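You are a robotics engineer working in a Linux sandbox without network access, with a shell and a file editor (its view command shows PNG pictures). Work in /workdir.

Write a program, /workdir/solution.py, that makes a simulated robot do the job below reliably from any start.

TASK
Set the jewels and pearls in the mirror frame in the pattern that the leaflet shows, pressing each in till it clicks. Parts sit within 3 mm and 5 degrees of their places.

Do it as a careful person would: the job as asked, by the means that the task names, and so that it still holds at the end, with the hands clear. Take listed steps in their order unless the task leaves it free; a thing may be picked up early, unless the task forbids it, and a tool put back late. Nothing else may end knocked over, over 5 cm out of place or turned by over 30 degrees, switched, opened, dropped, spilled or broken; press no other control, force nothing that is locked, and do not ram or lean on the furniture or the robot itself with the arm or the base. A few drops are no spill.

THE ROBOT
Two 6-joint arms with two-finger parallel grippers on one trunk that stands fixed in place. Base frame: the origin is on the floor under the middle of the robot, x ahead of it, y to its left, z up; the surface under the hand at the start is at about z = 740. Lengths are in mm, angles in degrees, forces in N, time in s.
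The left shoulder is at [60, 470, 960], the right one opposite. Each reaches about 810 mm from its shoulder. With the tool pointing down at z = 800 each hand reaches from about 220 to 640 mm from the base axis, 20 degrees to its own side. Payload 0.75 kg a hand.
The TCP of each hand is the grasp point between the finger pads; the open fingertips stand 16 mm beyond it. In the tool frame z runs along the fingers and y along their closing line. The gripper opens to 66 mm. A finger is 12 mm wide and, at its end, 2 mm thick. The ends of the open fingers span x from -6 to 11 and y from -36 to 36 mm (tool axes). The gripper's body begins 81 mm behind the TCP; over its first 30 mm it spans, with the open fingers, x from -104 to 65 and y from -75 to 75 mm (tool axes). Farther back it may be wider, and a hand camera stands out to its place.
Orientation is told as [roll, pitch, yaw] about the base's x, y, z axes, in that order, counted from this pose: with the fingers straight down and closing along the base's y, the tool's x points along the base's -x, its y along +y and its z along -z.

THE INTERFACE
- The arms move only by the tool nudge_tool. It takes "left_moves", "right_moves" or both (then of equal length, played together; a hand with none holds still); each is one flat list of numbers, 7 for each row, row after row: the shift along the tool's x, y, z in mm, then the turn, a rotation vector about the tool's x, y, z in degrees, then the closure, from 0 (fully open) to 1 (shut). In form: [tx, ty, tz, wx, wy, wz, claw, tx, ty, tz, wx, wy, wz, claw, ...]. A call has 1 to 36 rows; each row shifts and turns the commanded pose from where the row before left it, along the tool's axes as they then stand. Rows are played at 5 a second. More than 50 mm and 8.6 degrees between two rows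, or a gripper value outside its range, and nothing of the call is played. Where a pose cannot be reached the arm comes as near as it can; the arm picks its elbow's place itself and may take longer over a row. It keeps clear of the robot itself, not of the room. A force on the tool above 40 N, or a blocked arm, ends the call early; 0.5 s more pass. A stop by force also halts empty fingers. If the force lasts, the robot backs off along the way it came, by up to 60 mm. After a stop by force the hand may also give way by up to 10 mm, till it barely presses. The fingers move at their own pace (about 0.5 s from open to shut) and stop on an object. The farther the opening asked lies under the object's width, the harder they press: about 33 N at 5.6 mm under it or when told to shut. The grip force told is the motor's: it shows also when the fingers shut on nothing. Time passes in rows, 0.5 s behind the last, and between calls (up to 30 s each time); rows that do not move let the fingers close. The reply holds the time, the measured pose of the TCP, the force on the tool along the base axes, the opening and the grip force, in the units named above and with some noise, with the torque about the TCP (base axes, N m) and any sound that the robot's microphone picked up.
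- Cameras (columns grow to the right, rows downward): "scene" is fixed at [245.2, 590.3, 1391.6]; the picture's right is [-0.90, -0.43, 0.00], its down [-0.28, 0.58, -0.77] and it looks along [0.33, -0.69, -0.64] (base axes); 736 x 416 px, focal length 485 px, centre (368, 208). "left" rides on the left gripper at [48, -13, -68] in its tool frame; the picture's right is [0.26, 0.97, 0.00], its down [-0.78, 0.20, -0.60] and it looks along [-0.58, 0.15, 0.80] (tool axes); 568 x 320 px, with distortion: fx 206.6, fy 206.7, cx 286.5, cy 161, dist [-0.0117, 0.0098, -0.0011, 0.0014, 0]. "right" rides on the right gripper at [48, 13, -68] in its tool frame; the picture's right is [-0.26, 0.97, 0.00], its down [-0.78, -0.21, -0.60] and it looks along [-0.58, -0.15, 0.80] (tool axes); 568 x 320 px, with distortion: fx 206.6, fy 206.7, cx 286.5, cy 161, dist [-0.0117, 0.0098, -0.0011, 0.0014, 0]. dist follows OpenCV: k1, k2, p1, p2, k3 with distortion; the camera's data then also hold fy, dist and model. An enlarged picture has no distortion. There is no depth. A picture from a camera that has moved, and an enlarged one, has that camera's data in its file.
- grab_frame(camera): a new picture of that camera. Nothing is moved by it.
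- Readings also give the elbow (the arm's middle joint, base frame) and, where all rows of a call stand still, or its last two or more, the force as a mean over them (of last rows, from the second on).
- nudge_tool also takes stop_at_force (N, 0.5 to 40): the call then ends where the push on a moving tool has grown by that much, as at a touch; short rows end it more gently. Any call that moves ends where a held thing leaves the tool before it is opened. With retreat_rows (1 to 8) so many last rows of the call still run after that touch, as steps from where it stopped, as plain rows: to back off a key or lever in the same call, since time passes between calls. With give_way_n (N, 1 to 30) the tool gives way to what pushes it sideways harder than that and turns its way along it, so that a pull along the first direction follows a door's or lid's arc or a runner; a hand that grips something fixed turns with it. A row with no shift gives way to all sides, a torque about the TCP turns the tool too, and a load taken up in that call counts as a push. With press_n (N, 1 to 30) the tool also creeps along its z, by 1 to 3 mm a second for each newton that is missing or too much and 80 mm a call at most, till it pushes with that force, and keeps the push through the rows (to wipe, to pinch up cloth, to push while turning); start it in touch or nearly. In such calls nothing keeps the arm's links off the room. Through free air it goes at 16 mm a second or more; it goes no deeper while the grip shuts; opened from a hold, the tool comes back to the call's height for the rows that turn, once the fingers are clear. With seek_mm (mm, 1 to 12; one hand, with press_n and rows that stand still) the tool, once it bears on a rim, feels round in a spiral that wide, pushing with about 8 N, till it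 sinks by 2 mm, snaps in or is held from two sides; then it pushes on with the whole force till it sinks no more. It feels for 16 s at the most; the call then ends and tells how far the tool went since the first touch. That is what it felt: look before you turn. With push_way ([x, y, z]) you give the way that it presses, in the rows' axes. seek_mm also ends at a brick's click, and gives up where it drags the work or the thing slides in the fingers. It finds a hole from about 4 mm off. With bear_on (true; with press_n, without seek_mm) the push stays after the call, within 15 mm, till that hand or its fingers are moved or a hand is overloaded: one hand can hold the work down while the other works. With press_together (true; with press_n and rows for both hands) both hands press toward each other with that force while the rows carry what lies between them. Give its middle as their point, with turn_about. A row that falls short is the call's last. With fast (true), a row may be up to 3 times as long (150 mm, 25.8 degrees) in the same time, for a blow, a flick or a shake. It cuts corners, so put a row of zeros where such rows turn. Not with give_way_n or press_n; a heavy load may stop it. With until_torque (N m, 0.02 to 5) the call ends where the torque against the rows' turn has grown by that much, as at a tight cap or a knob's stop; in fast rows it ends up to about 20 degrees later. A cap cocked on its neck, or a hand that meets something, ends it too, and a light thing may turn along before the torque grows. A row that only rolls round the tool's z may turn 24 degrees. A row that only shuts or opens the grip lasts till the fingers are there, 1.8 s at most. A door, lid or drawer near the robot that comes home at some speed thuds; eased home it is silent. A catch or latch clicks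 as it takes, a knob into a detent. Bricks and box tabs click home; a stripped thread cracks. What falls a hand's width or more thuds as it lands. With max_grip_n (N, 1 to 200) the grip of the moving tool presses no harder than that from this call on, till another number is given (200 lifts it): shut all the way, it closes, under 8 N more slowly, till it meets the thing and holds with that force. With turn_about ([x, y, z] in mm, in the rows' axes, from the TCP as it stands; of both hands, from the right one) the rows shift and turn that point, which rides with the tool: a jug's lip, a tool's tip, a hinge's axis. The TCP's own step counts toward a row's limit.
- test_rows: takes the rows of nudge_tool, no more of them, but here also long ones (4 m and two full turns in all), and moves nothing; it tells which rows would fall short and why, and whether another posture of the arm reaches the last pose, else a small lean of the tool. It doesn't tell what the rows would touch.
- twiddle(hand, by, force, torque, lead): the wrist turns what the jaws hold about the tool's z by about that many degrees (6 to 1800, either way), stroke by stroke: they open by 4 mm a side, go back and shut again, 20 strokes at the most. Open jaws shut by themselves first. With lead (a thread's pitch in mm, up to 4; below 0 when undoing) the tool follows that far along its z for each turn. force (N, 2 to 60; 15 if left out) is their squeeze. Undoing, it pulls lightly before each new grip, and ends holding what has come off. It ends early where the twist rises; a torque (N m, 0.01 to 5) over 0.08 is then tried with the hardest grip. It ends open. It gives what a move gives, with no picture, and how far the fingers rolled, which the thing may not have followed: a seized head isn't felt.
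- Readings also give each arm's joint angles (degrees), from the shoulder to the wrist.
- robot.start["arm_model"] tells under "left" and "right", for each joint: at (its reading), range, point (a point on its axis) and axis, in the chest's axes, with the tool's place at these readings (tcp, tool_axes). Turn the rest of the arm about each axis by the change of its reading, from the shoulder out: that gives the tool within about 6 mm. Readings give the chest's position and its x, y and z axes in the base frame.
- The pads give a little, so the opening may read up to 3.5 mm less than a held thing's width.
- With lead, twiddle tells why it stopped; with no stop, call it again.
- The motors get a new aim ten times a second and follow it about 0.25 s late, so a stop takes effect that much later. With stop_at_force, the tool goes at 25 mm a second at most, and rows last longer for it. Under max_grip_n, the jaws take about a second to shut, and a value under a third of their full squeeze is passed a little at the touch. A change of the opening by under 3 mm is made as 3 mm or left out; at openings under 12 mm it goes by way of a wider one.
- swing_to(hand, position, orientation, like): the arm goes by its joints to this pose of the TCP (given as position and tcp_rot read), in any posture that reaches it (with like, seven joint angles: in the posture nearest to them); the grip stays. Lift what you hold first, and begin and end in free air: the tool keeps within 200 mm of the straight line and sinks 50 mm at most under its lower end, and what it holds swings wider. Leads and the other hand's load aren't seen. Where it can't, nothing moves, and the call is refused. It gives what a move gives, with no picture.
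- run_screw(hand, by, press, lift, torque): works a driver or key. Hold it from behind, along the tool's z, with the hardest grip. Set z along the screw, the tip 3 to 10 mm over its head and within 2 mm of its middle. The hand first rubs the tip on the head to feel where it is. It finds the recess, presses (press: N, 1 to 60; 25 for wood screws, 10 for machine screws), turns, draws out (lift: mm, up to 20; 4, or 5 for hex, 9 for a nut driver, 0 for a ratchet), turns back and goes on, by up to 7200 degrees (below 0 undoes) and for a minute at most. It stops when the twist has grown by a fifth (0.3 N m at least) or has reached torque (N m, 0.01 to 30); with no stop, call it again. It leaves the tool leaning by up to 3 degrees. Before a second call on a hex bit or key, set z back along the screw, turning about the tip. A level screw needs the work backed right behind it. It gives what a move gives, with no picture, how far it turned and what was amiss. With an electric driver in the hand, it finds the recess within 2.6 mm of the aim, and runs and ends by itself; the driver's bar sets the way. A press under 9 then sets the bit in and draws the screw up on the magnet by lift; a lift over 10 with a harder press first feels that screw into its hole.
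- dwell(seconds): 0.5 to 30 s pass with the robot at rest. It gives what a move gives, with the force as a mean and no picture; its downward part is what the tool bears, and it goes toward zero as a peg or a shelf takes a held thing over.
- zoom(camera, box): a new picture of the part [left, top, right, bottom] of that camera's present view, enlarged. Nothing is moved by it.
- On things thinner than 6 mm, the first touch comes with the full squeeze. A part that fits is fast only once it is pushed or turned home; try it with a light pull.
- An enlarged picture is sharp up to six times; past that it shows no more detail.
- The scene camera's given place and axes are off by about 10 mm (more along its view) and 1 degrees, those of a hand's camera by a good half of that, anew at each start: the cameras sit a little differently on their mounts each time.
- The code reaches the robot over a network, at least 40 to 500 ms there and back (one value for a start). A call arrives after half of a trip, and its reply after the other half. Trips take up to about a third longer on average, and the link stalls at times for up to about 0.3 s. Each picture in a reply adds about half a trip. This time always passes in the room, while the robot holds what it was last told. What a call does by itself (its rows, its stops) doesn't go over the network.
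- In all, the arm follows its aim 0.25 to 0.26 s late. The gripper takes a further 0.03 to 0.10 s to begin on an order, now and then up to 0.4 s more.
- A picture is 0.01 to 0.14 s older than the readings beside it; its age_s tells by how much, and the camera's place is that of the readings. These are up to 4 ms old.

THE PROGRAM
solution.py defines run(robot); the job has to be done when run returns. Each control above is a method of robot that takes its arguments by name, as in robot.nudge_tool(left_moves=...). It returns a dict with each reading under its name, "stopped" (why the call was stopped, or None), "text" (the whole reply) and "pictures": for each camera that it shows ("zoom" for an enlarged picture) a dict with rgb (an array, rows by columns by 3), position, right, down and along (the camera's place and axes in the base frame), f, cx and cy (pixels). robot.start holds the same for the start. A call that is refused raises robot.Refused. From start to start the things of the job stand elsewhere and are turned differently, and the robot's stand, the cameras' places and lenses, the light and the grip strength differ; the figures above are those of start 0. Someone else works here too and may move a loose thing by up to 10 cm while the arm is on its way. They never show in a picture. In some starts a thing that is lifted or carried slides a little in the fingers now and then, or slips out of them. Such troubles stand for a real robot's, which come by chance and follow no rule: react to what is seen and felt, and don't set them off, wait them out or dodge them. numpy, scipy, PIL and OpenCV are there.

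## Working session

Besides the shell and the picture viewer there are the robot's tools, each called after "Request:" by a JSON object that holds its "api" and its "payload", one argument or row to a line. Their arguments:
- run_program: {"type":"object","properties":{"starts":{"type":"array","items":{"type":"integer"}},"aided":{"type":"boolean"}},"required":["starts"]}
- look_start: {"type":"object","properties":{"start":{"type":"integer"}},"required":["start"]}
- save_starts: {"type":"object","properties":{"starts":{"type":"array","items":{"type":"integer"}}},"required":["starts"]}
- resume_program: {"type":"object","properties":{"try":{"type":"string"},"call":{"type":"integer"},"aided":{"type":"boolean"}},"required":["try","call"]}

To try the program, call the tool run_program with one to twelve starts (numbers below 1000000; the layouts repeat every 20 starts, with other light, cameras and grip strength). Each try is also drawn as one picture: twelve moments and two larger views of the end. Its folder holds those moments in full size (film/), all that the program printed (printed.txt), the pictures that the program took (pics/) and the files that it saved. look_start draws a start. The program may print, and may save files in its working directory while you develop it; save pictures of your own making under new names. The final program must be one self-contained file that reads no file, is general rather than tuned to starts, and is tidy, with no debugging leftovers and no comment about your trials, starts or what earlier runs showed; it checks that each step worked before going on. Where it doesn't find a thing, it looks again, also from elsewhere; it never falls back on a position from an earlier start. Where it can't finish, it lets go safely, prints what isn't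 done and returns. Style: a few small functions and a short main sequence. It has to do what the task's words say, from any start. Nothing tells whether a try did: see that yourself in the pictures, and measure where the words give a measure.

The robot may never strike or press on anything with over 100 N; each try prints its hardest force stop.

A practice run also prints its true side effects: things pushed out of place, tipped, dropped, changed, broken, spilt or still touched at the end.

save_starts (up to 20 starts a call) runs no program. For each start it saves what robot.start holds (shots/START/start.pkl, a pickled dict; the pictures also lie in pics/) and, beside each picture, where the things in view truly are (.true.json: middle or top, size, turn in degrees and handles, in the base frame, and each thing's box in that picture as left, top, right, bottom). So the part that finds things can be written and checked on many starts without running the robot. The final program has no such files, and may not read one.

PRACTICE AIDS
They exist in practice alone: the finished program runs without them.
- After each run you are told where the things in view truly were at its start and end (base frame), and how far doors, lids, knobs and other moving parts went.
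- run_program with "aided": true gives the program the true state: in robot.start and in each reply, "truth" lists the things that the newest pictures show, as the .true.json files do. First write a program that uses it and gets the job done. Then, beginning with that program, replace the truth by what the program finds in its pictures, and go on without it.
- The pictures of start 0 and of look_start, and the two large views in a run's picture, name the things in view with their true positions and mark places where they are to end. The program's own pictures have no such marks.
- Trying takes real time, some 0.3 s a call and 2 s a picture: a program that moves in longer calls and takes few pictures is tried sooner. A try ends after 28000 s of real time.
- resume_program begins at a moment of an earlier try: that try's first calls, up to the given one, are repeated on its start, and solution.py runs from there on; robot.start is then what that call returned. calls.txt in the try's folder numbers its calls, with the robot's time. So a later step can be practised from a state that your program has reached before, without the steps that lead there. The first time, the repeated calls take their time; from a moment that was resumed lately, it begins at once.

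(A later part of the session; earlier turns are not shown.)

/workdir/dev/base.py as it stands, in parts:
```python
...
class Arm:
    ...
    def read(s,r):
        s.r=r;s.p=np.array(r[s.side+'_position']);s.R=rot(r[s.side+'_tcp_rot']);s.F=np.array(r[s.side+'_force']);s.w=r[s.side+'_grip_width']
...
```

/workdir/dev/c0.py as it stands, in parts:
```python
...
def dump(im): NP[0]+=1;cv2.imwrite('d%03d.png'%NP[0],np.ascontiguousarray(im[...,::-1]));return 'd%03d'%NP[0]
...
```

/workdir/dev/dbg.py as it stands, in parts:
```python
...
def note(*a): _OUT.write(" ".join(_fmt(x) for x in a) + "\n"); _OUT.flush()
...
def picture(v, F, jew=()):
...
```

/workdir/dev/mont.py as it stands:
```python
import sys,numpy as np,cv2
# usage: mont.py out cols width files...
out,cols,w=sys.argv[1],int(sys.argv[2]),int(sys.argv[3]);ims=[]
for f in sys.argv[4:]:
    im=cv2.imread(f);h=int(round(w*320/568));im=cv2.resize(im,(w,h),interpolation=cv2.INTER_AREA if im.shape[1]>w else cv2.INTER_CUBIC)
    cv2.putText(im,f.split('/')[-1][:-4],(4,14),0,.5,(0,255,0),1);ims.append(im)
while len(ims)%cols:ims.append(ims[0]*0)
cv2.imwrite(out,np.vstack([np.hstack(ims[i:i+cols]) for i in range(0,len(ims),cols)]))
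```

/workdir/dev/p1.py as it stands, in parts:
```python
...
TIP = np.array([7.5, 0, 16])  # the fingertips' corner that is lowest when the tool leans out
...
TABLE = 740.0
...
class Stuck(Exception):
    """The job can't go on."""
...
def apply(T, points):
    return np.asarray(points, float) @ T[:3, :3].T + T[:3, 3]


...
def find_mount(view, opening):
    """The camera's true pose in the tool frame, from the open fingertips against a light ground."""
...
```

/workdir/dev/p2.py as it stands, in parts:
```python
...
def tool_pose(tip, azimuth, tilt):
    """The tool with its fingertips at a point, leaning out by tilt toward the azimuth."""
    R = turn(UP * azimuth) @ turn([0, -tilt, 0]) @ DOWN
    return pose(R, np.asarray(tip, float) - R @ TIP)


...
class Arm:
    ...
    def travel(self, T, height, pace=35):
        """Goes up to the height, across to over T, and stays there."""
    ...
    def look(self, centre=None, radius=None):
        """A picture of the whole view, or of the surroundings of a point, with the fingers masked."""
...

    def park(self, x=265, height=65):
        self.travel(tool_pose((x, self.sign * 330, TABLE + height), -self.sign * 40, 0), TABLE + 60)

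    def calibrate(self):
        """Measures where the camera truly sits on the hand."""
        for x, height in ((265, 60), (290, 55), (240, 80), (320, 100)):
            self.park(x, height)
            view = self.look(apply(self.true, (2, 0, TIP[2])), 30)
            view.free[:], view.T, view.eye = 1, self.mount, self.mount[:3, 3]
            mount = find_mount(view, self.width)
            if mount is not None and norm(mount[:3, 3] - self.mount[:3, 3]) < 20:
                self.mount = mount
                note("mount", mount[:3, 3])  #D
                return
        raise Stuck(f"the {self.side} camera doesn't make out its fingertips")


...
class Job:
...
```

```bash
cd /workdir; d=runs/016_start121; n=$(grep -n '===== left purple' $d/out.txt | head -1 | cut -d: -f1); sed -n "$n,+32p" $d/out.txt | cut -c1-200; python3 dev/mont.py /tmp/m.png 3 568 $d/pics/002_zoom.png $d/d002.jpg $d/d003.jpg $d/d006.jpg $d/d042.jpg $d/d043.jpg
```

```text
===== left purple [474.8 217.4] (-2, 2)
.travel l 251 tip [468.4 214.6 816.8] lag [-0.  -2.5 -9.  -0.   0.6 -0.3] F [10.  -6.  -3.2] w 46.00
   spot 15 [('pu', 488, 200), ('pu', 615, 205), ('pe', 552, 263), ('pe', 555, 203), ('pe', 619, 268), ('pi', 480, 259)] d039
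   jewel [487.4 199.  763.2] [-0.1 -1.3  4.   0.2  0.1  0.1] 0.68 in hand [-15.7 -14.   68.4] d040 purp(485,215,758 y-90 t0)
take purple 4.62 (2 az3 t0) (3 az-88 t0)
.settle l 255 tip [485.5 199.5 793. ] lag [-1.  -0.2  0.8 -0.6  0.4 -0.1] F [-7.7  4.4  1.4] w 46.00
   jewel [486.3 195.4 762.9] [-1.  -3.7 -0.3  0.2  0.1 -0. ] 0.67 in hand [ 7.6 -3.7 46.2] d041 purp(485,215,758 y-90 t0)
   miss [ -4.2  -4.4 -23.6   1.4   1.5  -0.8]
.settle l 257 tip [481.2 194.6 772. ] lag [-1.  -0.4  1.3 -0.5  0.4 -0.2] F [-6.9  5.1  2.8] w 46.00
.lower l 258 tip [481.2 194.2 770.3] lag [-0.2 -1.2  1.8 -0.6  0.1 -0.1] F [-6.6  4.4  2. ] w 46.00
   jewel [486.1 195.4 762.2] [-0.2  0.  -0.7  0.1  0.3  0.1] 0.64 in hand [ 2.6  0.9 24.1] d042 purp(485,215,758 y-90 t0)
   miss [-0.1  0.9 -1.6  0.1  0.5  0. ]
.grip l 259 tip [480.6 194.5 769.1] lag [-0.9 -1.   0.6 -0.5  0.3 -0.1] F [-4.3  2.3  1.7] w 0.00
LOST purp(485,215,758 y-90 t0) pear(615,-235,759 y-90 t0) pink(485,275,758 y-90 t0) pear(615,275,759 y-90 t0) purp(550,155,758 y-90 t0) blue(550,-175,758 y-90 t0) blue(485,155,758 y-90 t0) pear(550,27
.grip l 261 tip [480.6 194.3 769. ] lag [-0.8 -1.1  0.5 -0.5  0.3 -0.1] F [-3.1  2.2  1.5] w 32.90
.rise l 262 tip [492.2 186.6 801.4] lag [ -4.3   1.5 -12.9   0.5   1.4  -0. ] F [ 4.6 -3.2 -3.8] w 32.90
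.rise l 263 tip [495.1 183.8 812.5] lag [ -4.8   0.9 -14.1   0.5   1.6  -0.1] F [ 0.7  0.4 -6. ] w 32.90
===== left purple [538.6 157.1] (-2, 2)
.travel l 265 tip [529.9 157.4 810.9] lag [-0.8 -1.  -0.2 -0.1  0.  -0. ] F [-11.6   9.9   1. ] w 46.00
   spot 16 [('pu', 482, 199), ('pu', 549, 140), ('pu', 611, 201), ('pe', 543, 201), ('pe', 547, 265), ('pe', 617, 143), ('pi', 479, 250), ('bl', 487, 136)] d044
   jewel [549.6 138.4 762.3] [ 1.  -2.   3.1  0.1  0.1  0.5] 0.68 in hand [-12.5 -18.5  64.6] d045 purp(550,155,758 y-90 t0)
take purple 9.28 (4 az3 t4) (5 az-88 t4)
.settle l 268 tip [550.5 135.6 785.4] lag [ 1.1 -2.   2.4 -0.6  0.3 -0.3] F [-4.1  3.7  3.3] w 46.00
   jewel [548.4 135.4 761.8] [-1.1 -2.9 -0.5 -0.2  0.2 -0.2] 0.59 in hand [11.4  0.5 39.3] d046 purp(550,155,758 y-90 t0)
   miss [ -6.3  -0.3 -17.1   1.1   0.9  -0.1]
.settle l 270 tip [542.  136.4 768.7] lag [-1.1 -0.4  0.6 -0.2  0.6  0.2] F [-11.8   8.    2.3] w 46.00
.settle l 272 tip [545.7 135.9 772.5] lag [-0.   0.5  2.  -0.4  0.4  0.1] F [-8.   6.3  2.5] w 46.00
.settle l 274 tip [544.4 135.1 770.9] lag [-0.9  0.2  1.1 -0.2  0.7  0.1] F [-11.7   9.3   2.3] w 46.00
.lower l 275 tip [545.6 134.5 770.7] lag [ 0.8 -0.7  2.9 -0.6  0.3  0.1] F [-4.9  4.   2.5] w 46.00
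.lower l 276 tip [544.2 135.9 766.3] lag [ 0.1  0.2  0.7 -0.4  0.5  0.2] F [-5.   4.8  2.1] w 46.00
   jewel [548.3 135.9 761.1] [-0.1  0.5 -0.7 -0.   0.1  0.1] 0.62 in hand [ 3.7 -0.2 21.5] d047 purp(550,155,758 y-90 t0)
   miss [-0.1 -0.2  1.3 -0.1  0.1 -0.1]
.settle l 278 tip [544.  134.3 771.5] lag [-0.9 -0.3  1.4 -0.2  0.4 -0. ] F [-11.    7.7   2.7] w 46.00
```

View /tmp/m.png

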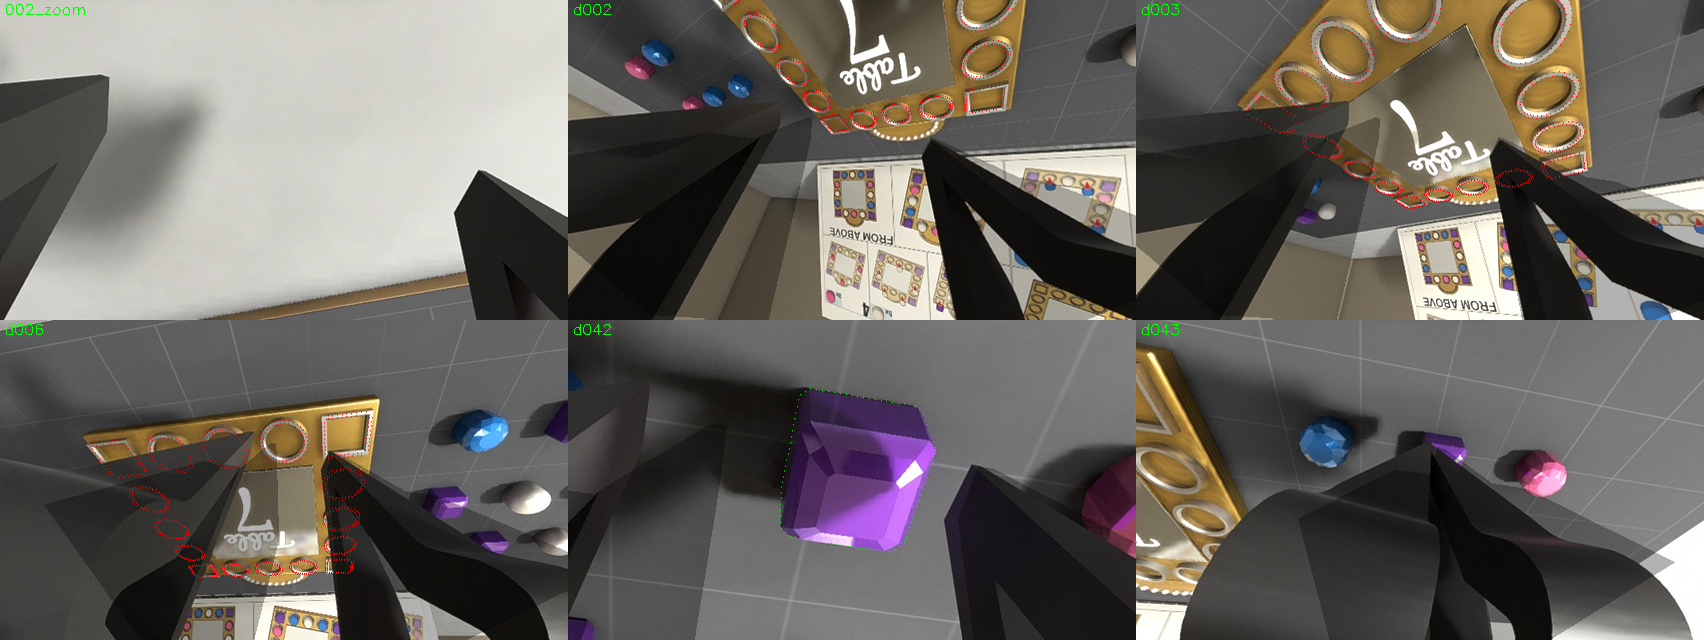

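```bash
cd /workdir; cat > dev/cal.py <<'E'

def run(robot):
    job = Job(robot); out = []
    for arm in job.arms:
        for x, height, az in ((265, 60, -40), (265, 35, -40), (250, 60, -70), (250, 90, -80), (260, 45, -10), (240, 60, 30), (290, 55, -40)):
            arm.travel(tool_pose((x, arm.sign * 330, TABLE + height), arm.sign * az, 0), TABLE + 35)
            view = arm.look(apply(arm.true, (2, 0, TIP[2])), 30)
            view.free[:], view.T, view.eye = 1, arm.mount, arm.mount[:3, 3]
            m = find_mount(view, arm.width)
            note(arm.side, x, height, az, None if m is None else m[:3, 3], picture(view, None))
            out.append(dict(side=arm.side, pose=(x, height, az), rgb=view.raw, f=view.f, centre=view.centre, T=view.T, width=arm.width, m=m))
    _pk.dump(out, open('cal.pkl', 'wb'))
E
cat dev/p1.py dev/p2.py dev/dbg.py dev/cal.py > solution.py; python3 -m py_compile solution.py
```

```text
(no output)
```

Request:
{"api": "run_program", "payload": {
  "starts": [121,101,102,114,18,4]
}}

```text
start 121: the program ran to its end; ended at 27 s after 28 calls; force stops 0; side effects: none; picture: runs/017_start121/film.png
truly, at the start (base frame, mm): square purple jewel middle [485.0, 215.0, 758.0], turned -90.0 degrees; dome pearl middle [615.0, -235.0, 759.0], turned -90.0 degrees; round pink jewel middle [485.0, 275.0, 758.0], turned -90.0 degrees; dome pearl middle [615.0, 275.0, 759.0], turned -90.0 degrees; square purple jewel middle [550.0, 155.0, 758.0], turned -90.0 degrees; round blue jewel middle [550.0, -175.0, 758.0], turned -90.0 degrees; round blue jewel middle [485.0, 155.0, 758.0], turned -90.0 degrees; dome pearl middle [550.0, 275.0, 759.0], turned -90.0 degrees; dome pearl middle [550.0, 215.0, 759.0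], turned -90.0 degrees; round pink jewel middle [550.0, -295.0, 758.0], turned -90.0 degrees; round pink jewel middle [485.0, -295.0, 758.0], turned -90.0 degrees; square purple jewel middle [615.0, -295.0, 758.0], turned -90.0 degrees; round blue jewel middle [550.0, -235.0, 758.0], turned -90.0 degrees; dome pearl middle [615.0, 155.0, 759.0], turned -90.0 degrees; round blue jewel middle [485.0, -235.0, 758.0], turned -90.0 degrees; square purple jewel middle [615.0, 215.0, 758.0], turned -90.0 degrees
truly, at the end (base frame, mm): square purple jewel middle [485.0, 215.0, 758.0], turned -90.0 degrees; dome pearl middle [615.0, -235.0, 759.0], turned -90.0 degrees; round pink jewel middle [485.0, 275.0, 758.0], turned -90.0 degrees; dome pearl middle [615.0, 275.0, 759.0], turned -90.0 degrees; square purple jewel middle [550.0, 155.0, 758.0], turned -90.0 degrees; round blue jewel middle [550.0, -175.0, 758.0], turned -90.0 degrees; round blue jewel middle [485.0, 155.0, 758.0], turned -90.0 degrees; dome pearl middle [550.0, 275.0, 759.0], turned -90.0 degrees; dome pearl middle [550.0, 215.0, 759.0], turned -90.0 degrees; round pink jewel middle [550.0, -295.0, 758.0], turned -90.0 degrees; round pink jewel middle [485.0, -295.0, 758.0], turned -90.0 degrees; square purple jewel middle [615.0, -295.0, 758.0], turned -90.0 degrees; round blue jewel middle [550.0, -235.0, 758.0], turned -90.0 degrees; dome pearl middle [615.0, 155.0, 759.0], turned -90.0 degrees; round blue jewel middle [485.0, -235.0, 758.0], turned -90.0 degrees; square purple jewel middle [615.0, 215.0, 758.0], turned -90.0 degrees

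start 101: the program ran to its end; ended at 33 s after 28 calls; force stops 0; side effects: none; picture: runs/017_start101/film.png
truly, at the start (base frame, mm): square purple jewel middle [485.0, 215.0, 758.0], turned -90.0 degrees; dome pearl middle [615.0, -235.0, 759.0], turned -90.0 degrees; round pink jewel middle [485.0, 275.0, 758.0], turned -90.0 degrees; dome pearl middle [615.0, 275.0, 759.0], turned -90.0 degrees; square purple jewel middle [550.0, 155.0, 758.0], turned -90.0 degrees; round blue jewel middle [550.0, -175.0, 758.0], turned -90.0 degrees; round blue jewel middle [485.0, 155.0, 758.0], turned -90.0 degrees; dome pearl middle [550.0, 275.0, 759.0], turned -90.0 degrees; dome pearl middle [550.0, 215.0, 759.0], turned -90.0 degrees; round pink jewel middle [550.0, -295.0, 758.0], turned -90.0 degrees; round pink jewel middle [485.0, -295.0, 758.0], turned -90.0 degrees; square purple jewel middle [615.0, -295.0, 758.0], turned -90.0 degrees; round blue jewel middle [550.0, -235.0, 758.0], turned -90.0 degrees; dome pearl middle [615.0, 155.0, 759.0], turned -90.0 degrees; round blue jewel middle [485.0, -235.0, 758.0], turned -90.0 degrees; square purple jewel middle [615.0, 215.0, 758.0], turned -90.0 degrees
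truly, at the end (base frame, mm): square purple jewel middle [485.0, 215.0, 758.0], turned -90.0 degrees; dome pearl middle [615.0, -235.0, 759.0], turned -90.0 degrees; round pink jewel middle [485.0, 275.0, 758.0], turned -90.0 degrees; dome pearl middle [615.0, 275.0, 759.0], turned -90.0 degrees; square purple jewel middle [550.0, 155.0, 758.0], turned -90.0 degrees; round blue jewel middle [550.0, -175.0, 758.0], turned -90.0 degrees; round blue jewel middle [485.0, 155.0, 758.0], turned -90.0 degrees; dome pearl middle [550.0, 275.0, 759.0], turned -90.0 degrees; dome pearl middle [550.0, 215.0, 759.0], turned -90.0 degrees; round pink jewel middle [550.0, -295.0, 758.0], turned -90.0 degrees; round pink jewel middle [485.0, -295.0, 758.0], turned -90.0 degrees; square purple jewel middle [615.0, -295.0, 758.0], turned -90.0 degrees; round blue jewel middle [550.0, -235.0, 758.0], turned -90.0 degrees; dome pearl middle [615.0, 155.0, 759.0], turned -90.0 degrees; round blue jewel middle [485.0, -235.0, 758.0], turned -90.0 degrees; square purple jewel middle [615.0, 215.0, 758.0], turned -90.0 degrees

start 102: the program ran to its end; ended at 35 s after 28 calls; force stops 0; side effects: none; picture: runs/017_start102/film.png
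truly, at the start (base frame, mm): square purple jewel middle [485.0, 215.0, 758.0], turned -90.0 degrees; dome pearl middle [615.0, -235.0, 759.0], turned -90.0 degrees; round pink jewel middle [485.0, 275.0, 758.0], turned -90.0 degrees; dome pearl middle [615.0, 275.0, 759.0], turned -90.0 degrees; square purple jewel middle [550.0, 155.0, 758.0], turned -90.0 degrees; round blue jewel middle [550.0, -175.0, 758.0], turned -90.0 degrees; round blue jewel middle [485.0, 155.0, 758.0], turned -90.0 degrees; dome pearl middle [550.0, 275.0, 759.0], turned -90.0 degrees; dome pearl middle [550.0, 215.0, 759.0], turned -90.0 degrees; round pink jewel middle [550.0, -295.0, 758.0], turned -90.0 degrees; round pink jewel middle [485.0, -295.0, 758.0], turned -90.0 degrees; square purple jewel middle [615.0, -295.0, 758.0], turned -90.0 degrees; round blue jewel middle [550.0, -235.0, 758.0], turned -90.0 degrees; dome pearl middle [615.0, 155.0, 759.0], turned -90.0 degrees; round blue jewel middle [485.0, -235.0, 758.0], turned -90.0 degrees; square purple jewel middle [615.0, 215.0, 758.0], turned -90.0 degrees
truly, at the end (base frame, mm): square purple jewel middle [485.0, 215.0, 758.0], turned -90.0 degrees; dome pearl middle [615.0, -235.0, 759.0], turned -90.0 degrees; round pink jewel middle [485.0, 275.0, 758.0], turned -90.0 degrees; dome pearl middle [615.0, 275.0, 759.0], turned -90.0 degrees; square purple jewel middle [550.0, 155.0, 758.0], turned -90.0 degrees; round blue jewel middle [550.0, -175.0, 758.0], turned -90.0 degrees; round blue jewel middle [485.0, 155.0, 758.0], turned -90.0 degrees; dome pearl middle [550.0, 275.0, 759.0], turned -90.0 degrees; dome pearl middle [550.0, 215.0, 759.0], turned -90.0 degrees; round pink jewel middle [550.0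, -295.0, 758.0], turned -90.0 degrees; round pink jewel middle [485.0, -295.0, 758.0], turned -90.0 degrees; square purple jewel middle [615.0, -295.0, 758.0], turned -90.0 degrees; round blue jewel middle [550.0, -235.0, 758.0], turned -90.0 degrees; dome pearl middle [615.0, 155.0, 759.0], turned -90.0 degrees; round blue jewel middle [485.0, -235.0, 758.0], turned -90.0 degrees; square purple jewel middle [615.0, 215.0, 758.0], turned -90.0 degrees

start 114: the program ran to its end; ended at 36 s after 28 calls; force stops 0; side effects: none; picture: runs/017_start114/film.png
truly, at the start (base frame, mm): square purple jewel middle [485.0, 215.0, 758.0], turned -90.0 degrees; dome pearl middle [615.0, -235.0, 759.0], turned -90.0 degrees; round pink jewel middle [485.0, 275.0, 758.0], turned -90.0 degrees; dome pearl middle [615.0, 275.0, 759.0], turned -90.0 degrees; square purple jewel middle [550.0, 155.0, 758.0], turned -90.0 degrees; round blue jewel middle [550.0, -175.0, 758.0], turned -90.0 degrees; round blue jewel middle [485.0, 155.0, 758.0], turned -90.0 degrees; dome pearl middle [550.0, 275.0, 759.0], turned -90.0 degrees; dome pearl middle [550.0, 215.0, 759.0], turned -90.0 degrees; round pink jewel middle [550.0, -295.0, 758.0], turned -90.0 degrees; round pink jewel middle [485.0, -295.0, 758.0], turned -90.0 degrees; square purple jewel middle [615.0, -295.0, 758.0], turned -90.0 degrees; round blue jewel middle [550.0, -235.0, 758.0], turned -90.0 degrees; dome pearl middle [615.0, 155.0, 759.0], turned -90.0 degrees; round blue jewel middle [485.0, -235.0, 758.0], turned -90.0 degrees; square purple jewel middle [615.0, 215.0, 758.0], turned -90.0 degrees
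truly, at the end (base frame, mm): square purple jewel middle [485.0, 215.0, 758.0], turned -90.0 degrees; dome pearl middle [615.0, -235.0, 759.0], turned -90.0 degrees; round pink jewel middle [485.0, 275.0, 758.0], turned -90.0 degrees; dome pearl middle [615.0, 275.0, 759.0], turned -90.0 degrees; square purple jewel middle [550.0, 155.0, 758.0], turned -90.0 degrees; round blue jewel middle [550.0, -175.0, 758.0], turned -90.0 degrees; round blue jewel middle [485.0, 155.0, 758.0], turned -90.0 degrees; dome pearl middle [550.0, 275.0, 759.0], turned -90.0 degrees; dome pearl middle [550.0, 215.0, 759.0], turned -90.0 degrees; round pink jewel middle [550.0, -295.0, 758.0], turned -90.0 degrees; round pink jewel middle [485.0, -295.0, 758.0], turned -90.0 degrees; square purple jewel middle [615.0, -295.0, 758.0], turned -90.0 degrees; round blue jewel middle [550.0, -235.0, 758.0], turned -90.0 degrees; dome pearl middle [615.0, 155.0, 759.0], turned -90.0 degrees; round blue jewel middle [485.0, -235.0, 758.0], turned -90.0 degrees; square purple jewel middle [615.0, 215.0, 758.0], turned -90.0 degrees

start 18: the program ran to its end; ended at 29 s after 28 calls; force stops 0; side effects: none; picture: runs/017_start18/film.png
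truly, at the start (base frame, mm): square purple jewel middle [485.0, 215.0, 758.0], turned -90.0 degrees; dome pearl middle [615.0, -235.0, 759.0], turned -90.0 degrees; round pink jewel middle [485.0, 275.0, 758.0], turned -90.0 degrees; dome pearl middle [615.0, 275.0, 759.0], turned -90.0 degrees; square purple jewel middle [550.0, 155.0, 758.0], turned -90.0 degrees; round blue jewel middle [550.0, -175.0, 758.0], turned -90.0 degrees; round blue jewel middle [485.0, 155.0, 758.0], turned -90.0 degrees; dome pearl middle [550.0, 275.0, 759.0], turned -90.0 degrees; dome pearl middle [550.0, 215.0, 759.0], turned -90.0 degrees; round pink jewel middle [550.0, -295.0, 758.0], turned -90.0 degrees; round pink jewel middle [485.0, -295.0, 758.0], turned -90.0 degrees; square purple jewel middle [615.0, -295.0, 758.0], turned -90.0 degrees; round blue jewel middle [550.0, -235.0, 758.0], turned -90.0 degrees; dome pearl middle [615.0, 155.0, 759.0], turned -90.0 degrees; round blue jewel middle [485.0, -235.0, 758.0], turned -90.0 degrees; square purple jewel middle [615.0, 215.0, 758.0], turned -90.0 degrees
truly, at the end (base frame, mm): square purple jewel middle [485.0, 215.0, 758.0], turned -90.0 degrees; dome pearl middle [615.0, -235.0, 759.0], turned -90.0 degrees; round pink jewel middle [485.0, 275.0, 758.0], turned -90.0 degrees; dome pearl middle [615.0, 275.0, 759.0], turned -90.0 degrees; square purple jewel middle [550.0, 155.0, 758.0], turned -90.0 degrees; round blue jewel middle [550.0, -175.0, 758.0], turned -90.0 degrees; round blue jewel middle [485.0, 155.0, 758.0], turned -90.0 degrees; dome pearl middle [550.0, 275.0, 759.0], turned -90.0 degrees; dome pearl middle [550.0, 215.0, 759.0], turned -90.0 degrees; round pink jewel middle [550.0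, -295.0, 758.0], turned -90.0 degrees; round pink jewel middle [485.0, -295.0, 758.0], turned -90.0 degrees; square purple jewel middle [615.0, -295.0, 758.0], turned -90.0 degrees; round blue jewel middle [550.0, -235.0, 758.0], turned -90.0 degrees; dome pearl middle [615.0, 155.0, 759.0], turned -90.0 degrees; round blue jewel middle [485.0, -235.0, 758.0], turned -90.0 degrees; square purple jewel middle [615.0, 215.0, 758.0], turned -90.0 degrees

start 4: the program ran to its end; ended at 27 s after 28 calls; force stops 0; side effects: none; picture: runs/017_start4/film.png
truly, at the start (base frame, mm): square purple jewel middle [485.0, 215.0, 758.0], turned -90.0 degrees; dome pearl middle [615.0, -235.0, 759.0], turned -90.0 degrees; round pink jewel middle [485.0, 275.0, 758.0], turned -90.0 degrees; dome pearl middle [615.0, 275.0, 759.0], turned -90.0 degrees; square purple jewel middle [550.0, 155.0, 758.0], turned -90.0 degrees; round blue jewel middle [550.0, -175.0, 758.0], turned -90.0 degrees; round blue jewel middle [485.0, 155.0, 758.0], turned -90.0 degrees; dome pearl middle [550.0, 275.0, 759.0], turned -90.0 degrees; dome pearl middle [550.0, 215.0, 759.0], turned -90.0 degrees; round pink jewel middle [550.0, -295.0, 758.0], turned -90.0 degrees; round pink jewel middle [485.0, -295.0, 758.0], turned -90.0 degrees; square purple jewel middle [615.0, -295.0, 758.0], turned -90.0 degrees; round blue jewel middle [550.0, -235.0, 758.0], turned -90.0 degrees; dome pearl middle [615.0, 155.0, 759.0], turned -90.0 degrees; round blue jewel middle [485.0, -235.0, 758.0], turned -90.0 degrees; square purple jewel middle [615.0, 215.0, 758.0], turned -90.0 degrees
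truly, at the end (base frame, mm): square purple jewel middle [485.0, 215.0, 758.0], turned -90.0 degrees; dome pearl middle [615.0, -235.0, 759.0], turned -90.0 degrees; round pink jewel middle [485.0, 275.0, 758.0], turned -90.0 degrees; dome pearl middle [615.0, 275.0, 759.0], turned -90.0 degrees; square purple jewel middle [550.0, 155.0, 758.0], turned -90.0 degrees; round blue jewel middle [550.0, -175.0, 758.0], turned -90.0 degrees; round blue jewel middle [485.0, 155.0, 758.0], turned -90.0 degrees; dome pearl middle [550.0, 275.0, 759.0], turned -90.0 degrees; dome pearl middle [550.0, 215.0, 759.0], turned -90.0 degrees; round pink jewel middle [550.0, -295.0, 758.0], turned -90.0 degrees; round pink jewel middle [485.0, -295.0, 758.0], turned -90.0 degrees; square purple jewel middle [615.0, -295.0, 758.0], turned -90.0 degrees; round blue jewel middle [550.0, -235.0, 758.0], turned -90.0 degrees; dome pearl middle [615.0, 155.0, 759.0], turned -90.0 degrees; round blue jewel middle [485.0, -235.0, 758.0], turned -90.0 degrees; square purple jewel middle [615.0, 215.0, 758.0], turned -90.0 degrees
```

```bash
cd /workdir; for d in runs/017_start*; do echo "## $d"; grep -v '^\.' $d/out.txt | awk '{printf "%s | ", $0} NR%7==0 {print ""}' | sed 's/d0[0-9][0-9]//g'; done; python3 dev/mont.py /tmp/m.png 7 260 runs/017_start121/d*.jpg runs/017_start101/d*.jpg runs/017_start102/d*.jpg
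```

```text
## runs/017_start101
left 265 60 -40 [ 42.   -5.1 -58.4]  | left 265 35 -40 [ 42.   -5.1 -58.4]  | left 250 60 -70 [ 42.   -5.1 -58.4]  | left 250 90 -80 None  | left 260 45 -10 [ 42.   -5.1 -58.4]  | left 240 60 30 [ 42.   -5.1 -58.4]  | left 290 55 -40 [ 42.   -5.1 -58.4]  | 
right 265 60 -40 [ 51.2  12.5 -70.2]  | right 265 35 -40 [ 51.2  12.5 -70.2]  | right 250 60 -70 [ 51.2  12.5 -70.1]  | right 250 90 -80 None  | right 260 45 -10 [ 51.2  12.5 -70.2]  | right 240 60 30 [ 51.2  12.5 -70.2]  | right 290 55 -40 [ 51.2  12.5 -70.2]  | 
## runs/017_start102
left 265 60 -40 [ 41.2  -9.6 -70.7]  | left 265 35 -40 [ 41.2  -9.6 -70.7]  | left 250 60 -70 [ 41.2  -9.6 -70.7]  | left 250 90 -80 [ 35.6  -8.6 -64.2]  | left 260 45 -10 [ 41.2  -9.6 -70.8]  | left 240 60 30 [ 41.2  -9.6 -70.7]  | left 290 55 -40 [ 41.2  -9.6 -70.7]  | 
right 265 60 -40 [ 42.   10.9 -54.4]  | right 265 35 -40 [ 42.   10.8 -54.4]  | right 250 60 -70 [ 42.   10.9 -54.4]  | right 250 90 -80 None  | right 260 45 -10 [ 42.   10.8 -54.4]  | right 240 60 30 [ 42.   10.8 -54.4]  | right 290 55 -40 [ 42.   10.9 -54.4]  | 
## runs/017_start114
left 265 60 -40 [ 38.6 -10.6 -62.5]  | left 265 35 -40 [ 38.6 -10.6 -62.5]  | left 250 60 -70 [ 38.6 -10.6 -62.5]  | left 250 90 -80 [ 33.5  -7.5 -54.5]  | left 260 45 -10 [ 38.6 -10.6 -62.5]  | left 240 60 30 [ 38.6 -10.6 -62.5]  | left 290 55 -40 [ 38.6 -10.6 -62.5]  | 
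right 265 60 -40 [ 48.7   2.8 -69.4]  | right 265 35 -40 [ 48.7   2.8 -69.4]  | right 250 60 -70 [ 48.7   2.8 -69.4]  | right 250 90 -80 None  | right 260 45 -10 [ 48.7   2.8 -69.4]  | right 240 60 30 [ 48.7   2.8 -69.4]  | right 290 55 -40 [ 48.7   2.8 -69.4]  | 
## runs/017_start121
left 265 60 -40 [ 58.3 -20.6 -83.3]  | left 265 35 -40 [ 44.2 -13.3 -63.5]  | left 250 60 -70 [ 44.2 -13.3 -63.5]  | left 250 90 -80 None  | left 260 45 -10 None  | left 240 60 30 [ 44.2 -13.3 -63.5]  | left 290 55 -40 [ 44.2 -13.3 -63.5]  | 
right 265 60 -40 [ 53.9  14.1 -72.2]  | right 265 35 -40 [ 53.9  14.1 -72.2]  | right 250 60 -70 [ 53.9  14.1 -72.2]  | right 250 90 -80 None  | right 260 45 -10 [ 53.9  14.1 -72.2]  | right 240 60 30 [ 53.9  14.1 -72.2]  | right 290 55 -40 [ 53.9  14.1 -72.2]  | 
## runs/017_start18
left 265 60 -40 [ 36.4  -8.6 -59.7]  | left 265 35 -40 [ 36.4  -8.6 -59.7]  | left 250 60 -70 [ 36.4  -8.6 -59.7]  | left 250 90 -80 [ 36.4  -8.6 -59.7]  | left 260 45 -10 [ 36.4  -8.6 -59.7]  | left 240 60 30 [ 36.4  -8.6 -59.7]  | left 290 55 -40 [ 36.4  -8.6 -59.7]  | 
right 265 60 -40 [ 44.7  11.9 -65.3]  | right 265 35 -40 [ 44.7  11.9 -65.3]  | right 250 60 -70 [ 44.7  11.9 -65.3]  | right 250 90 -80 None  | right 260 45 -10 [ 44.7  11.9 -65.3]  | right 240 60 30 [ 44.7  11.9 -65.4]  | right 290 55 -40 [ 44.7  11.9 -65.3]  | 
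## runs/017_start4
left 265 60 -40 [ 38.4 -11.3 -56.9]  | left 265 35 -40 [ 38.4 -11.3 -56.9]  | left 250 60 -70 [ 38.4 -11.3 -56.9]  | left 250 90 -80 None  | left 260 45 -10 [ 38.4 -11.3 -56.9]  | left 240 60 30 [ 38.4 -11.3 -56.9]  | left 290 55 -40 [ 38.4 -11.3 -56.9]  | 
right 265 60 -40 [ 41.4   8.2 -63.7]  | right 265 35 -40 [ 41.4   8.2 -63.7]  | right 250 60 -70 [ 41.4   8.2 -63.7]  | right 250 90 -80 [ 34.8   6.5 -55.7]  | right 260 45 -10 [ 41.4   8.2 -63.7]  | right 240 60 30 [ 41.4   8.2 -63.8]  | right 290 55 -40 [ 41.4   8.2 -63.7]  | 
```

View /tmp/m.png

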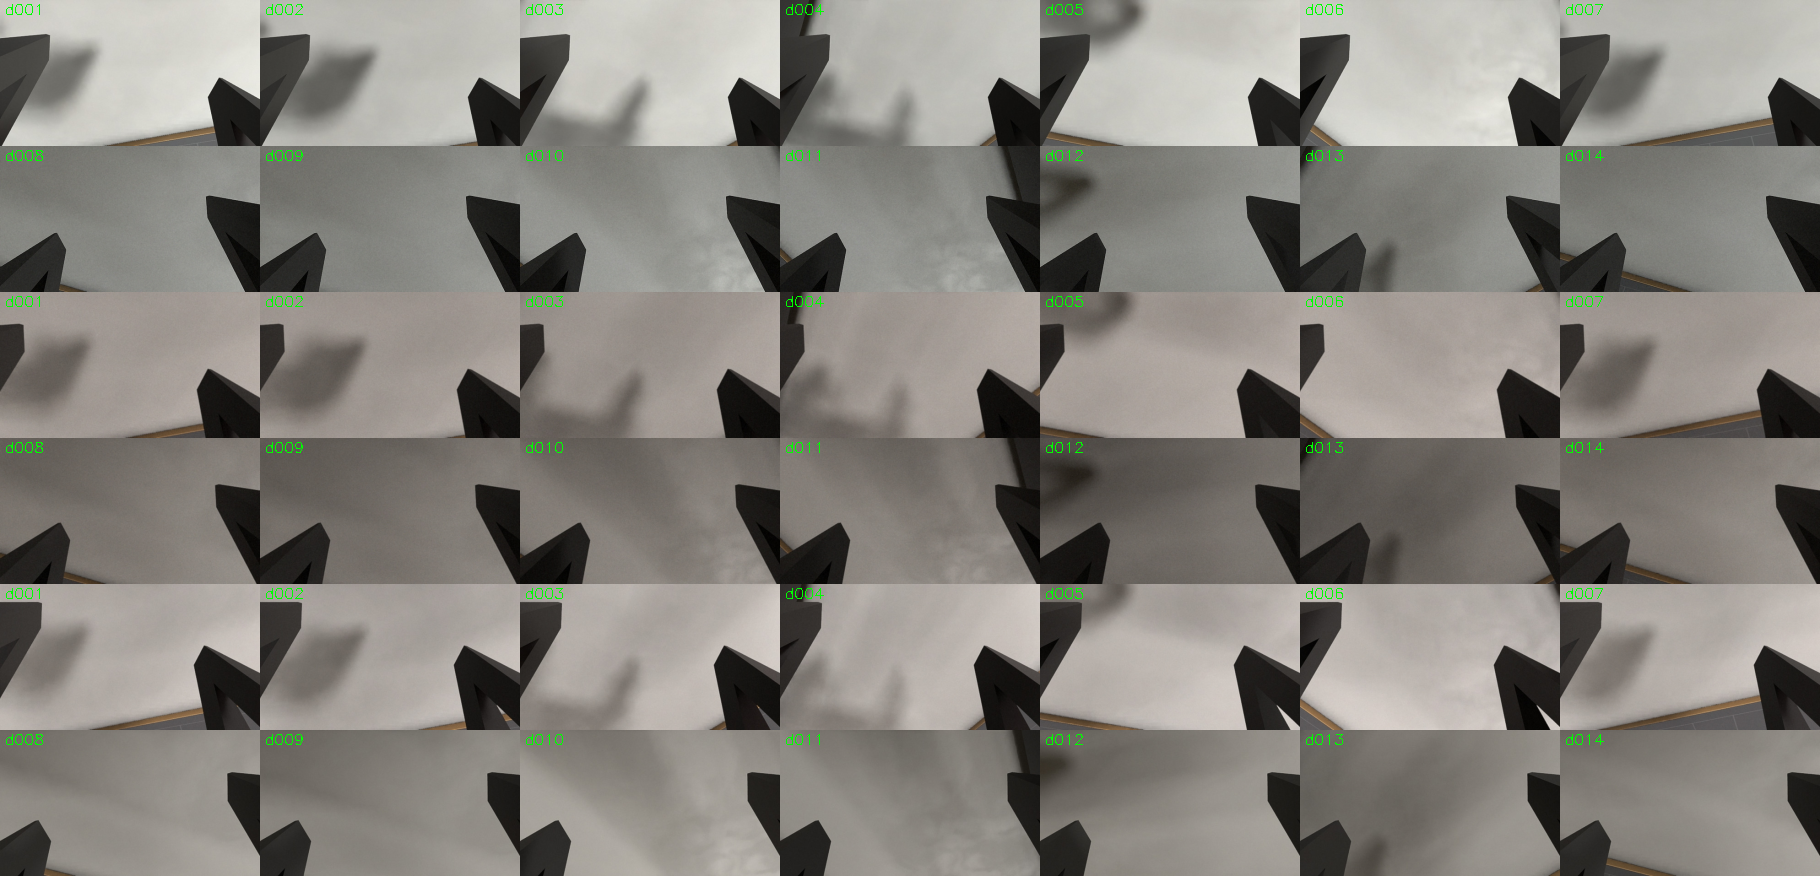

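```bash
cd /workdir; python3 - <<'E'
p=open('dev/p2.py').read()
old=p[p.index("    def park(self, x=265"):p.index("        raise Stuck(f\"the {self.side} camera doesn't make out its fingertips\")")]
new='''    def park(self, x=265, height=65, azimuth=-40):
        self.travel(tool_pose((x, self.sign * 330, TABLE + height), self.sign * azimuth, 0), TABLE + min(height, 60))

    def calibrate(self):
        """Measures where the camera truly sits on the hand. Shadows can mislead, so two views have to agree."""
        found = []
        for place in ((240, 60, 30), (250, 60, -70), (265, 35, -40), (260, 45, -10), (290, 55, -40), (240, 80, 10)):
            self.park(*place)
            view = self.look(apply(self.true, (2, 0, TIP[2])), 36)
            view.free[:], view.T, view.eye = 1, self.mount, self.mount[:3, 3]
            mount = find_mount(view, self.width)
            note("mount", mount if mount is None else mount[:3, 3])  #D
            if mount is not None:
                if any(norm((mount - other)[:3, 3]) < 0.5 for other in found):
                    self.mount = mount
                    return self.park()
                found.append(mount)
'''
p=p.replace(old,new)
open('dev/p2.py','w').write(p)
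E
cat > dev/blk.sh <<'E'
#!/bin/bash
# blk.sh dir pattern nth lines [all]
f=/workdir/runs/$1/out.txt; n=$(grep -n -- "$2" $f | sed -n ${3}p | cut -d: -f1)
if [ "$5" = all ]; then tail -n +$n $f | head -$4; else tail -n +$n $f | grep -v '^\.' | head -$4; fi | cut -c1-${W:-190}
E
chmod +x dev/blk.sh; dev/blk.sh 016_start101 '===== left purple \[493' 1 14; echo; dev/blk.sh 016_start116 '===== right purple \[ 621' 1 24; echo; dev/blk.sh 016_start117 '===== left pearl \[390' 1 6
```

```text
===== left purple [493.  207.6] (-2, 2)
   spot 13 [('pu', 475, 219), ('pe', 557, 207), ('pe', 625, 268), ('pi', 489, 265), ('bl', 488, 146)] d043
   jewel [474.9 213.  747.2] [-0.1 -6.  -0.1  0.  -0.  -3.5] 0.08 in hand [24.6 12.3 80.1] d044 purp(425,267,758 y-111 t0)
LOST purp(425,267,758 y-111 t0) pear(615,-235,759 y-90 t0) pink(485,275,758 y-90 t0) pear(615,275,759 y-90 t0) purp(415,-67,769 y-177 t0) blue(550,-175,758 y-90 t0) pear(550,275,759 y-90 t0)
   spot 11 [('pe', 548, 200), ('pe', 549, 257), ('pe', 611, 259), ('pe', 613, 141), ('pe', 617, -247), ('pi', 488, -307), ('pi', 551, -302), ('bl', 484, 141), ('bl', 488, -245), ('bl', 552, 
   spot 13 [('pu', 425, 250), ('pe', 548, 200), ('pe', 548, 259), ('pe', 611, 259), ('pe', 613, 141), ('pi', 483, 257), ('bl', 484, 141)] d047
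   spot 13 [('pe', 617, -247), ('pi', 488, -306), ('pi', 553, -306), ('bl', 487, -245), ('bl', 552, -245), ('bl', 551, -186)] d048
===== left purple [424.7 250. ] (-2, 2)
   spot 14 [('pu', 429, 259), ('pe', 556, 207), ('pe', 558, 268), ('pe', 626, 267), ('pi', 444, 503), ('pi', 488, 267)] d049
   jewel [428.8 259.1 749.5] [-0.4 -0.1  2.2 -0.3 -0.2 -3.1] 0.62 in hand [-4.5 14.1 88.1] d050 purp(425,267,758 y-111 t0)
take purple 2.79 (0 az-22 t0) (2 az-87 t0)
   jewel [428.9 258.3 749.9] [ 0.1 -0.9  0.4  0.1  0.1  0.1] 0.70 in hand [11.  -4.7 37.2] d051 purp(425,267,758 y-111 t0)
   miss [ -8.1  -1.9 -14.8   1.7   3.8  -1.9]
   jewel [429.3 258.2 749.4] [ 0.3 -0.2 -0.6  0.1 -0.1  0.1] 0.65 in hand [ 3.5 -0.1 23.4] d052 purp(425,267,758 y-111 t0)

===== right purple [ 621.1 -290.8] (2, -2)
   spot 13 [('pu', 619, -295), ('pe', 622, -232)] d042
   jewel [ 619.6 -294.3  751.9] [ 0.6  0.1  0.8  0.7 -0.  -3.2] 0.69 in hand [17.8 -1.  92.4] d043 purp(615,-295,758 y-90 t0)
take purple 51.54 (25 az1 t26) (26 az4 t26)
   jewel [ 621.3 -292.9  750.4] [ 1.7  1.4 -1.5 -0.  -0.1 -0.7] 0.07 in hand [17.1 -1.  34.5] d044 purp(559,-343,758 y-86 t0)
LOST purp(399,80,769 y-175 t0) pear(615,-235,759 y-90 t0) pink(485,275,758 y-90 t0) pear(615,275,759 y-90 t0) purp(558,91,769 y-85 t0) blue(550,-175,758 y-90 t0) blue(485,155,758 y-90 t0) pe
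   spot 12 [('pu', 566, -339), ('pe', 561, 274), ('pe', 560, 214), ('pe', 623, -235), ('pe', 626, 154), ('pe', 626, 274), ('pi', 492, -291), ('pi', 556, -291), ('bl', 492, -230), ('bl', 493,
   spot 13 [('pu', 565, -338), ('pe', 560, 214), ('pe', 561, 274), ('pe', 623, -235), ('pe', 626, 154), ('pe', 626, 274), ('pi', 491, -290), ('pi', 494, 276), ('pi', 556, -291), ('bl', 491, 
   spot 13 [('pu', 566, -339), ('pe', 623, -235), ('pi', 492, -291), ('pi', 556, -291), ('bl', 491, -230), ('bl', 554, -224), ('bl', 557, -169)] d048
===== right purple [ 565.6 -339.1] (2, -2)
   spot 13 [('pu', 564, -344), ('pe', 620, -223), ('pi', 488, -296), ('pi', 553, -300), ('bl', 553, -228), ('bl', 552, -168)] d049
   jewel [ 562.2 -342.   751.4] [-1.7  1.8  0.3  0.1 -0.7 -0.6] 0.57 in hand [18.   5.4 88.9] d050 purp(559,-343,758 y-86 t0)
take purple 55.32 (29 az94 t26) (26 az4 t26)
   jewel [ 563.7 -341.7  751.4] [ 1.4  0.2  0.  -0.  -0.4 -0.1] 0.54 in hand [17.9  4.4 37.9] d051 purp(559,-343,758 y-86 t0)
   miss [ -3.7  -1.3 -17.9   0.    0.7   0.1]
   jewel [ 565.7 -340.7  751.5] [ 2.   1.   0.2  0.1 -0.  -0.6] 0.50 in hand [ 8.5  1.3 23. ] d052 purp(559,-343,758 y-86 t0)
   miss [-1.2  0.7 -0.2  0.1  0.8 -0.2]
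   jewel [ 566.6 -341.   750.6] [ 0.8 -0.3 -0.9  0.  -0.   0.4] 0.58 in hand [ 8.  -0.9 22.5] d053 purp(561,-344,759 y-86 t1)
   jewel [576.4 -64.4 773.4] [ 0.1  0.2 -3.8 -0.2 -0.2 -0.5] 0.51 in hand [ 9.6 -0.7 25.9] d054 purp(569,-65,781 y-176 t6)
   frame [ 0.1  0.   1.   0.5 -0.1 -0.3] 0.48 d055
   foot [2.1 3.5 7.3] [-0.3  0. ] aside [-0.3 -2.2  0.   0.4 -0.1  0.4] grip height [-0.7 -2.5  9.8]
   jewel [575.4 -67.7 770. ] [ 0.1  0.  -0.1 -0.2 -0.2  0.3] 0.49 in hand [ 9.5 -0.8 26.1] d056 purp(568,-68,778 y-175 t6)
   frame [ 0.3  0.4  0.8  0.3 -0.2 -0.1] 0.56 d057
   foot [1.3 0.9 4.3] [-0.7 -0.2] aside [-0.2 -0.1  0.   0.   0.4 -0.6] grip height [-0.7 -2.6  9.9]

===== left pearl [390.7 332.2] (0, 2)
   spot 8 [('pe', 625, 281), ('pi', 487, 278)] d091
   jewel [391.1 329.7 748.2] [ 0.4 -2.4  0.1  0.   0.   1.8] 0.10 in hand [-2.9  8.6 86.3] d092 pear(615,275,759 y-90 t0)
LOST pear(558,-29,770 y-67 t0) pink(485,275,758 y-90 t0) pear(615,275,759 y-90 t0) purp(546,90,769 y-83 t0) blue(550,-175,758 y-90 t0) blue(485,155,758 y-90 t0) pear(550,51,770 y-113 t0) pea
===== left pearl [624.8 281.3] (0, 2)
   spot 8 [('pe', 615, 281)] d094
```

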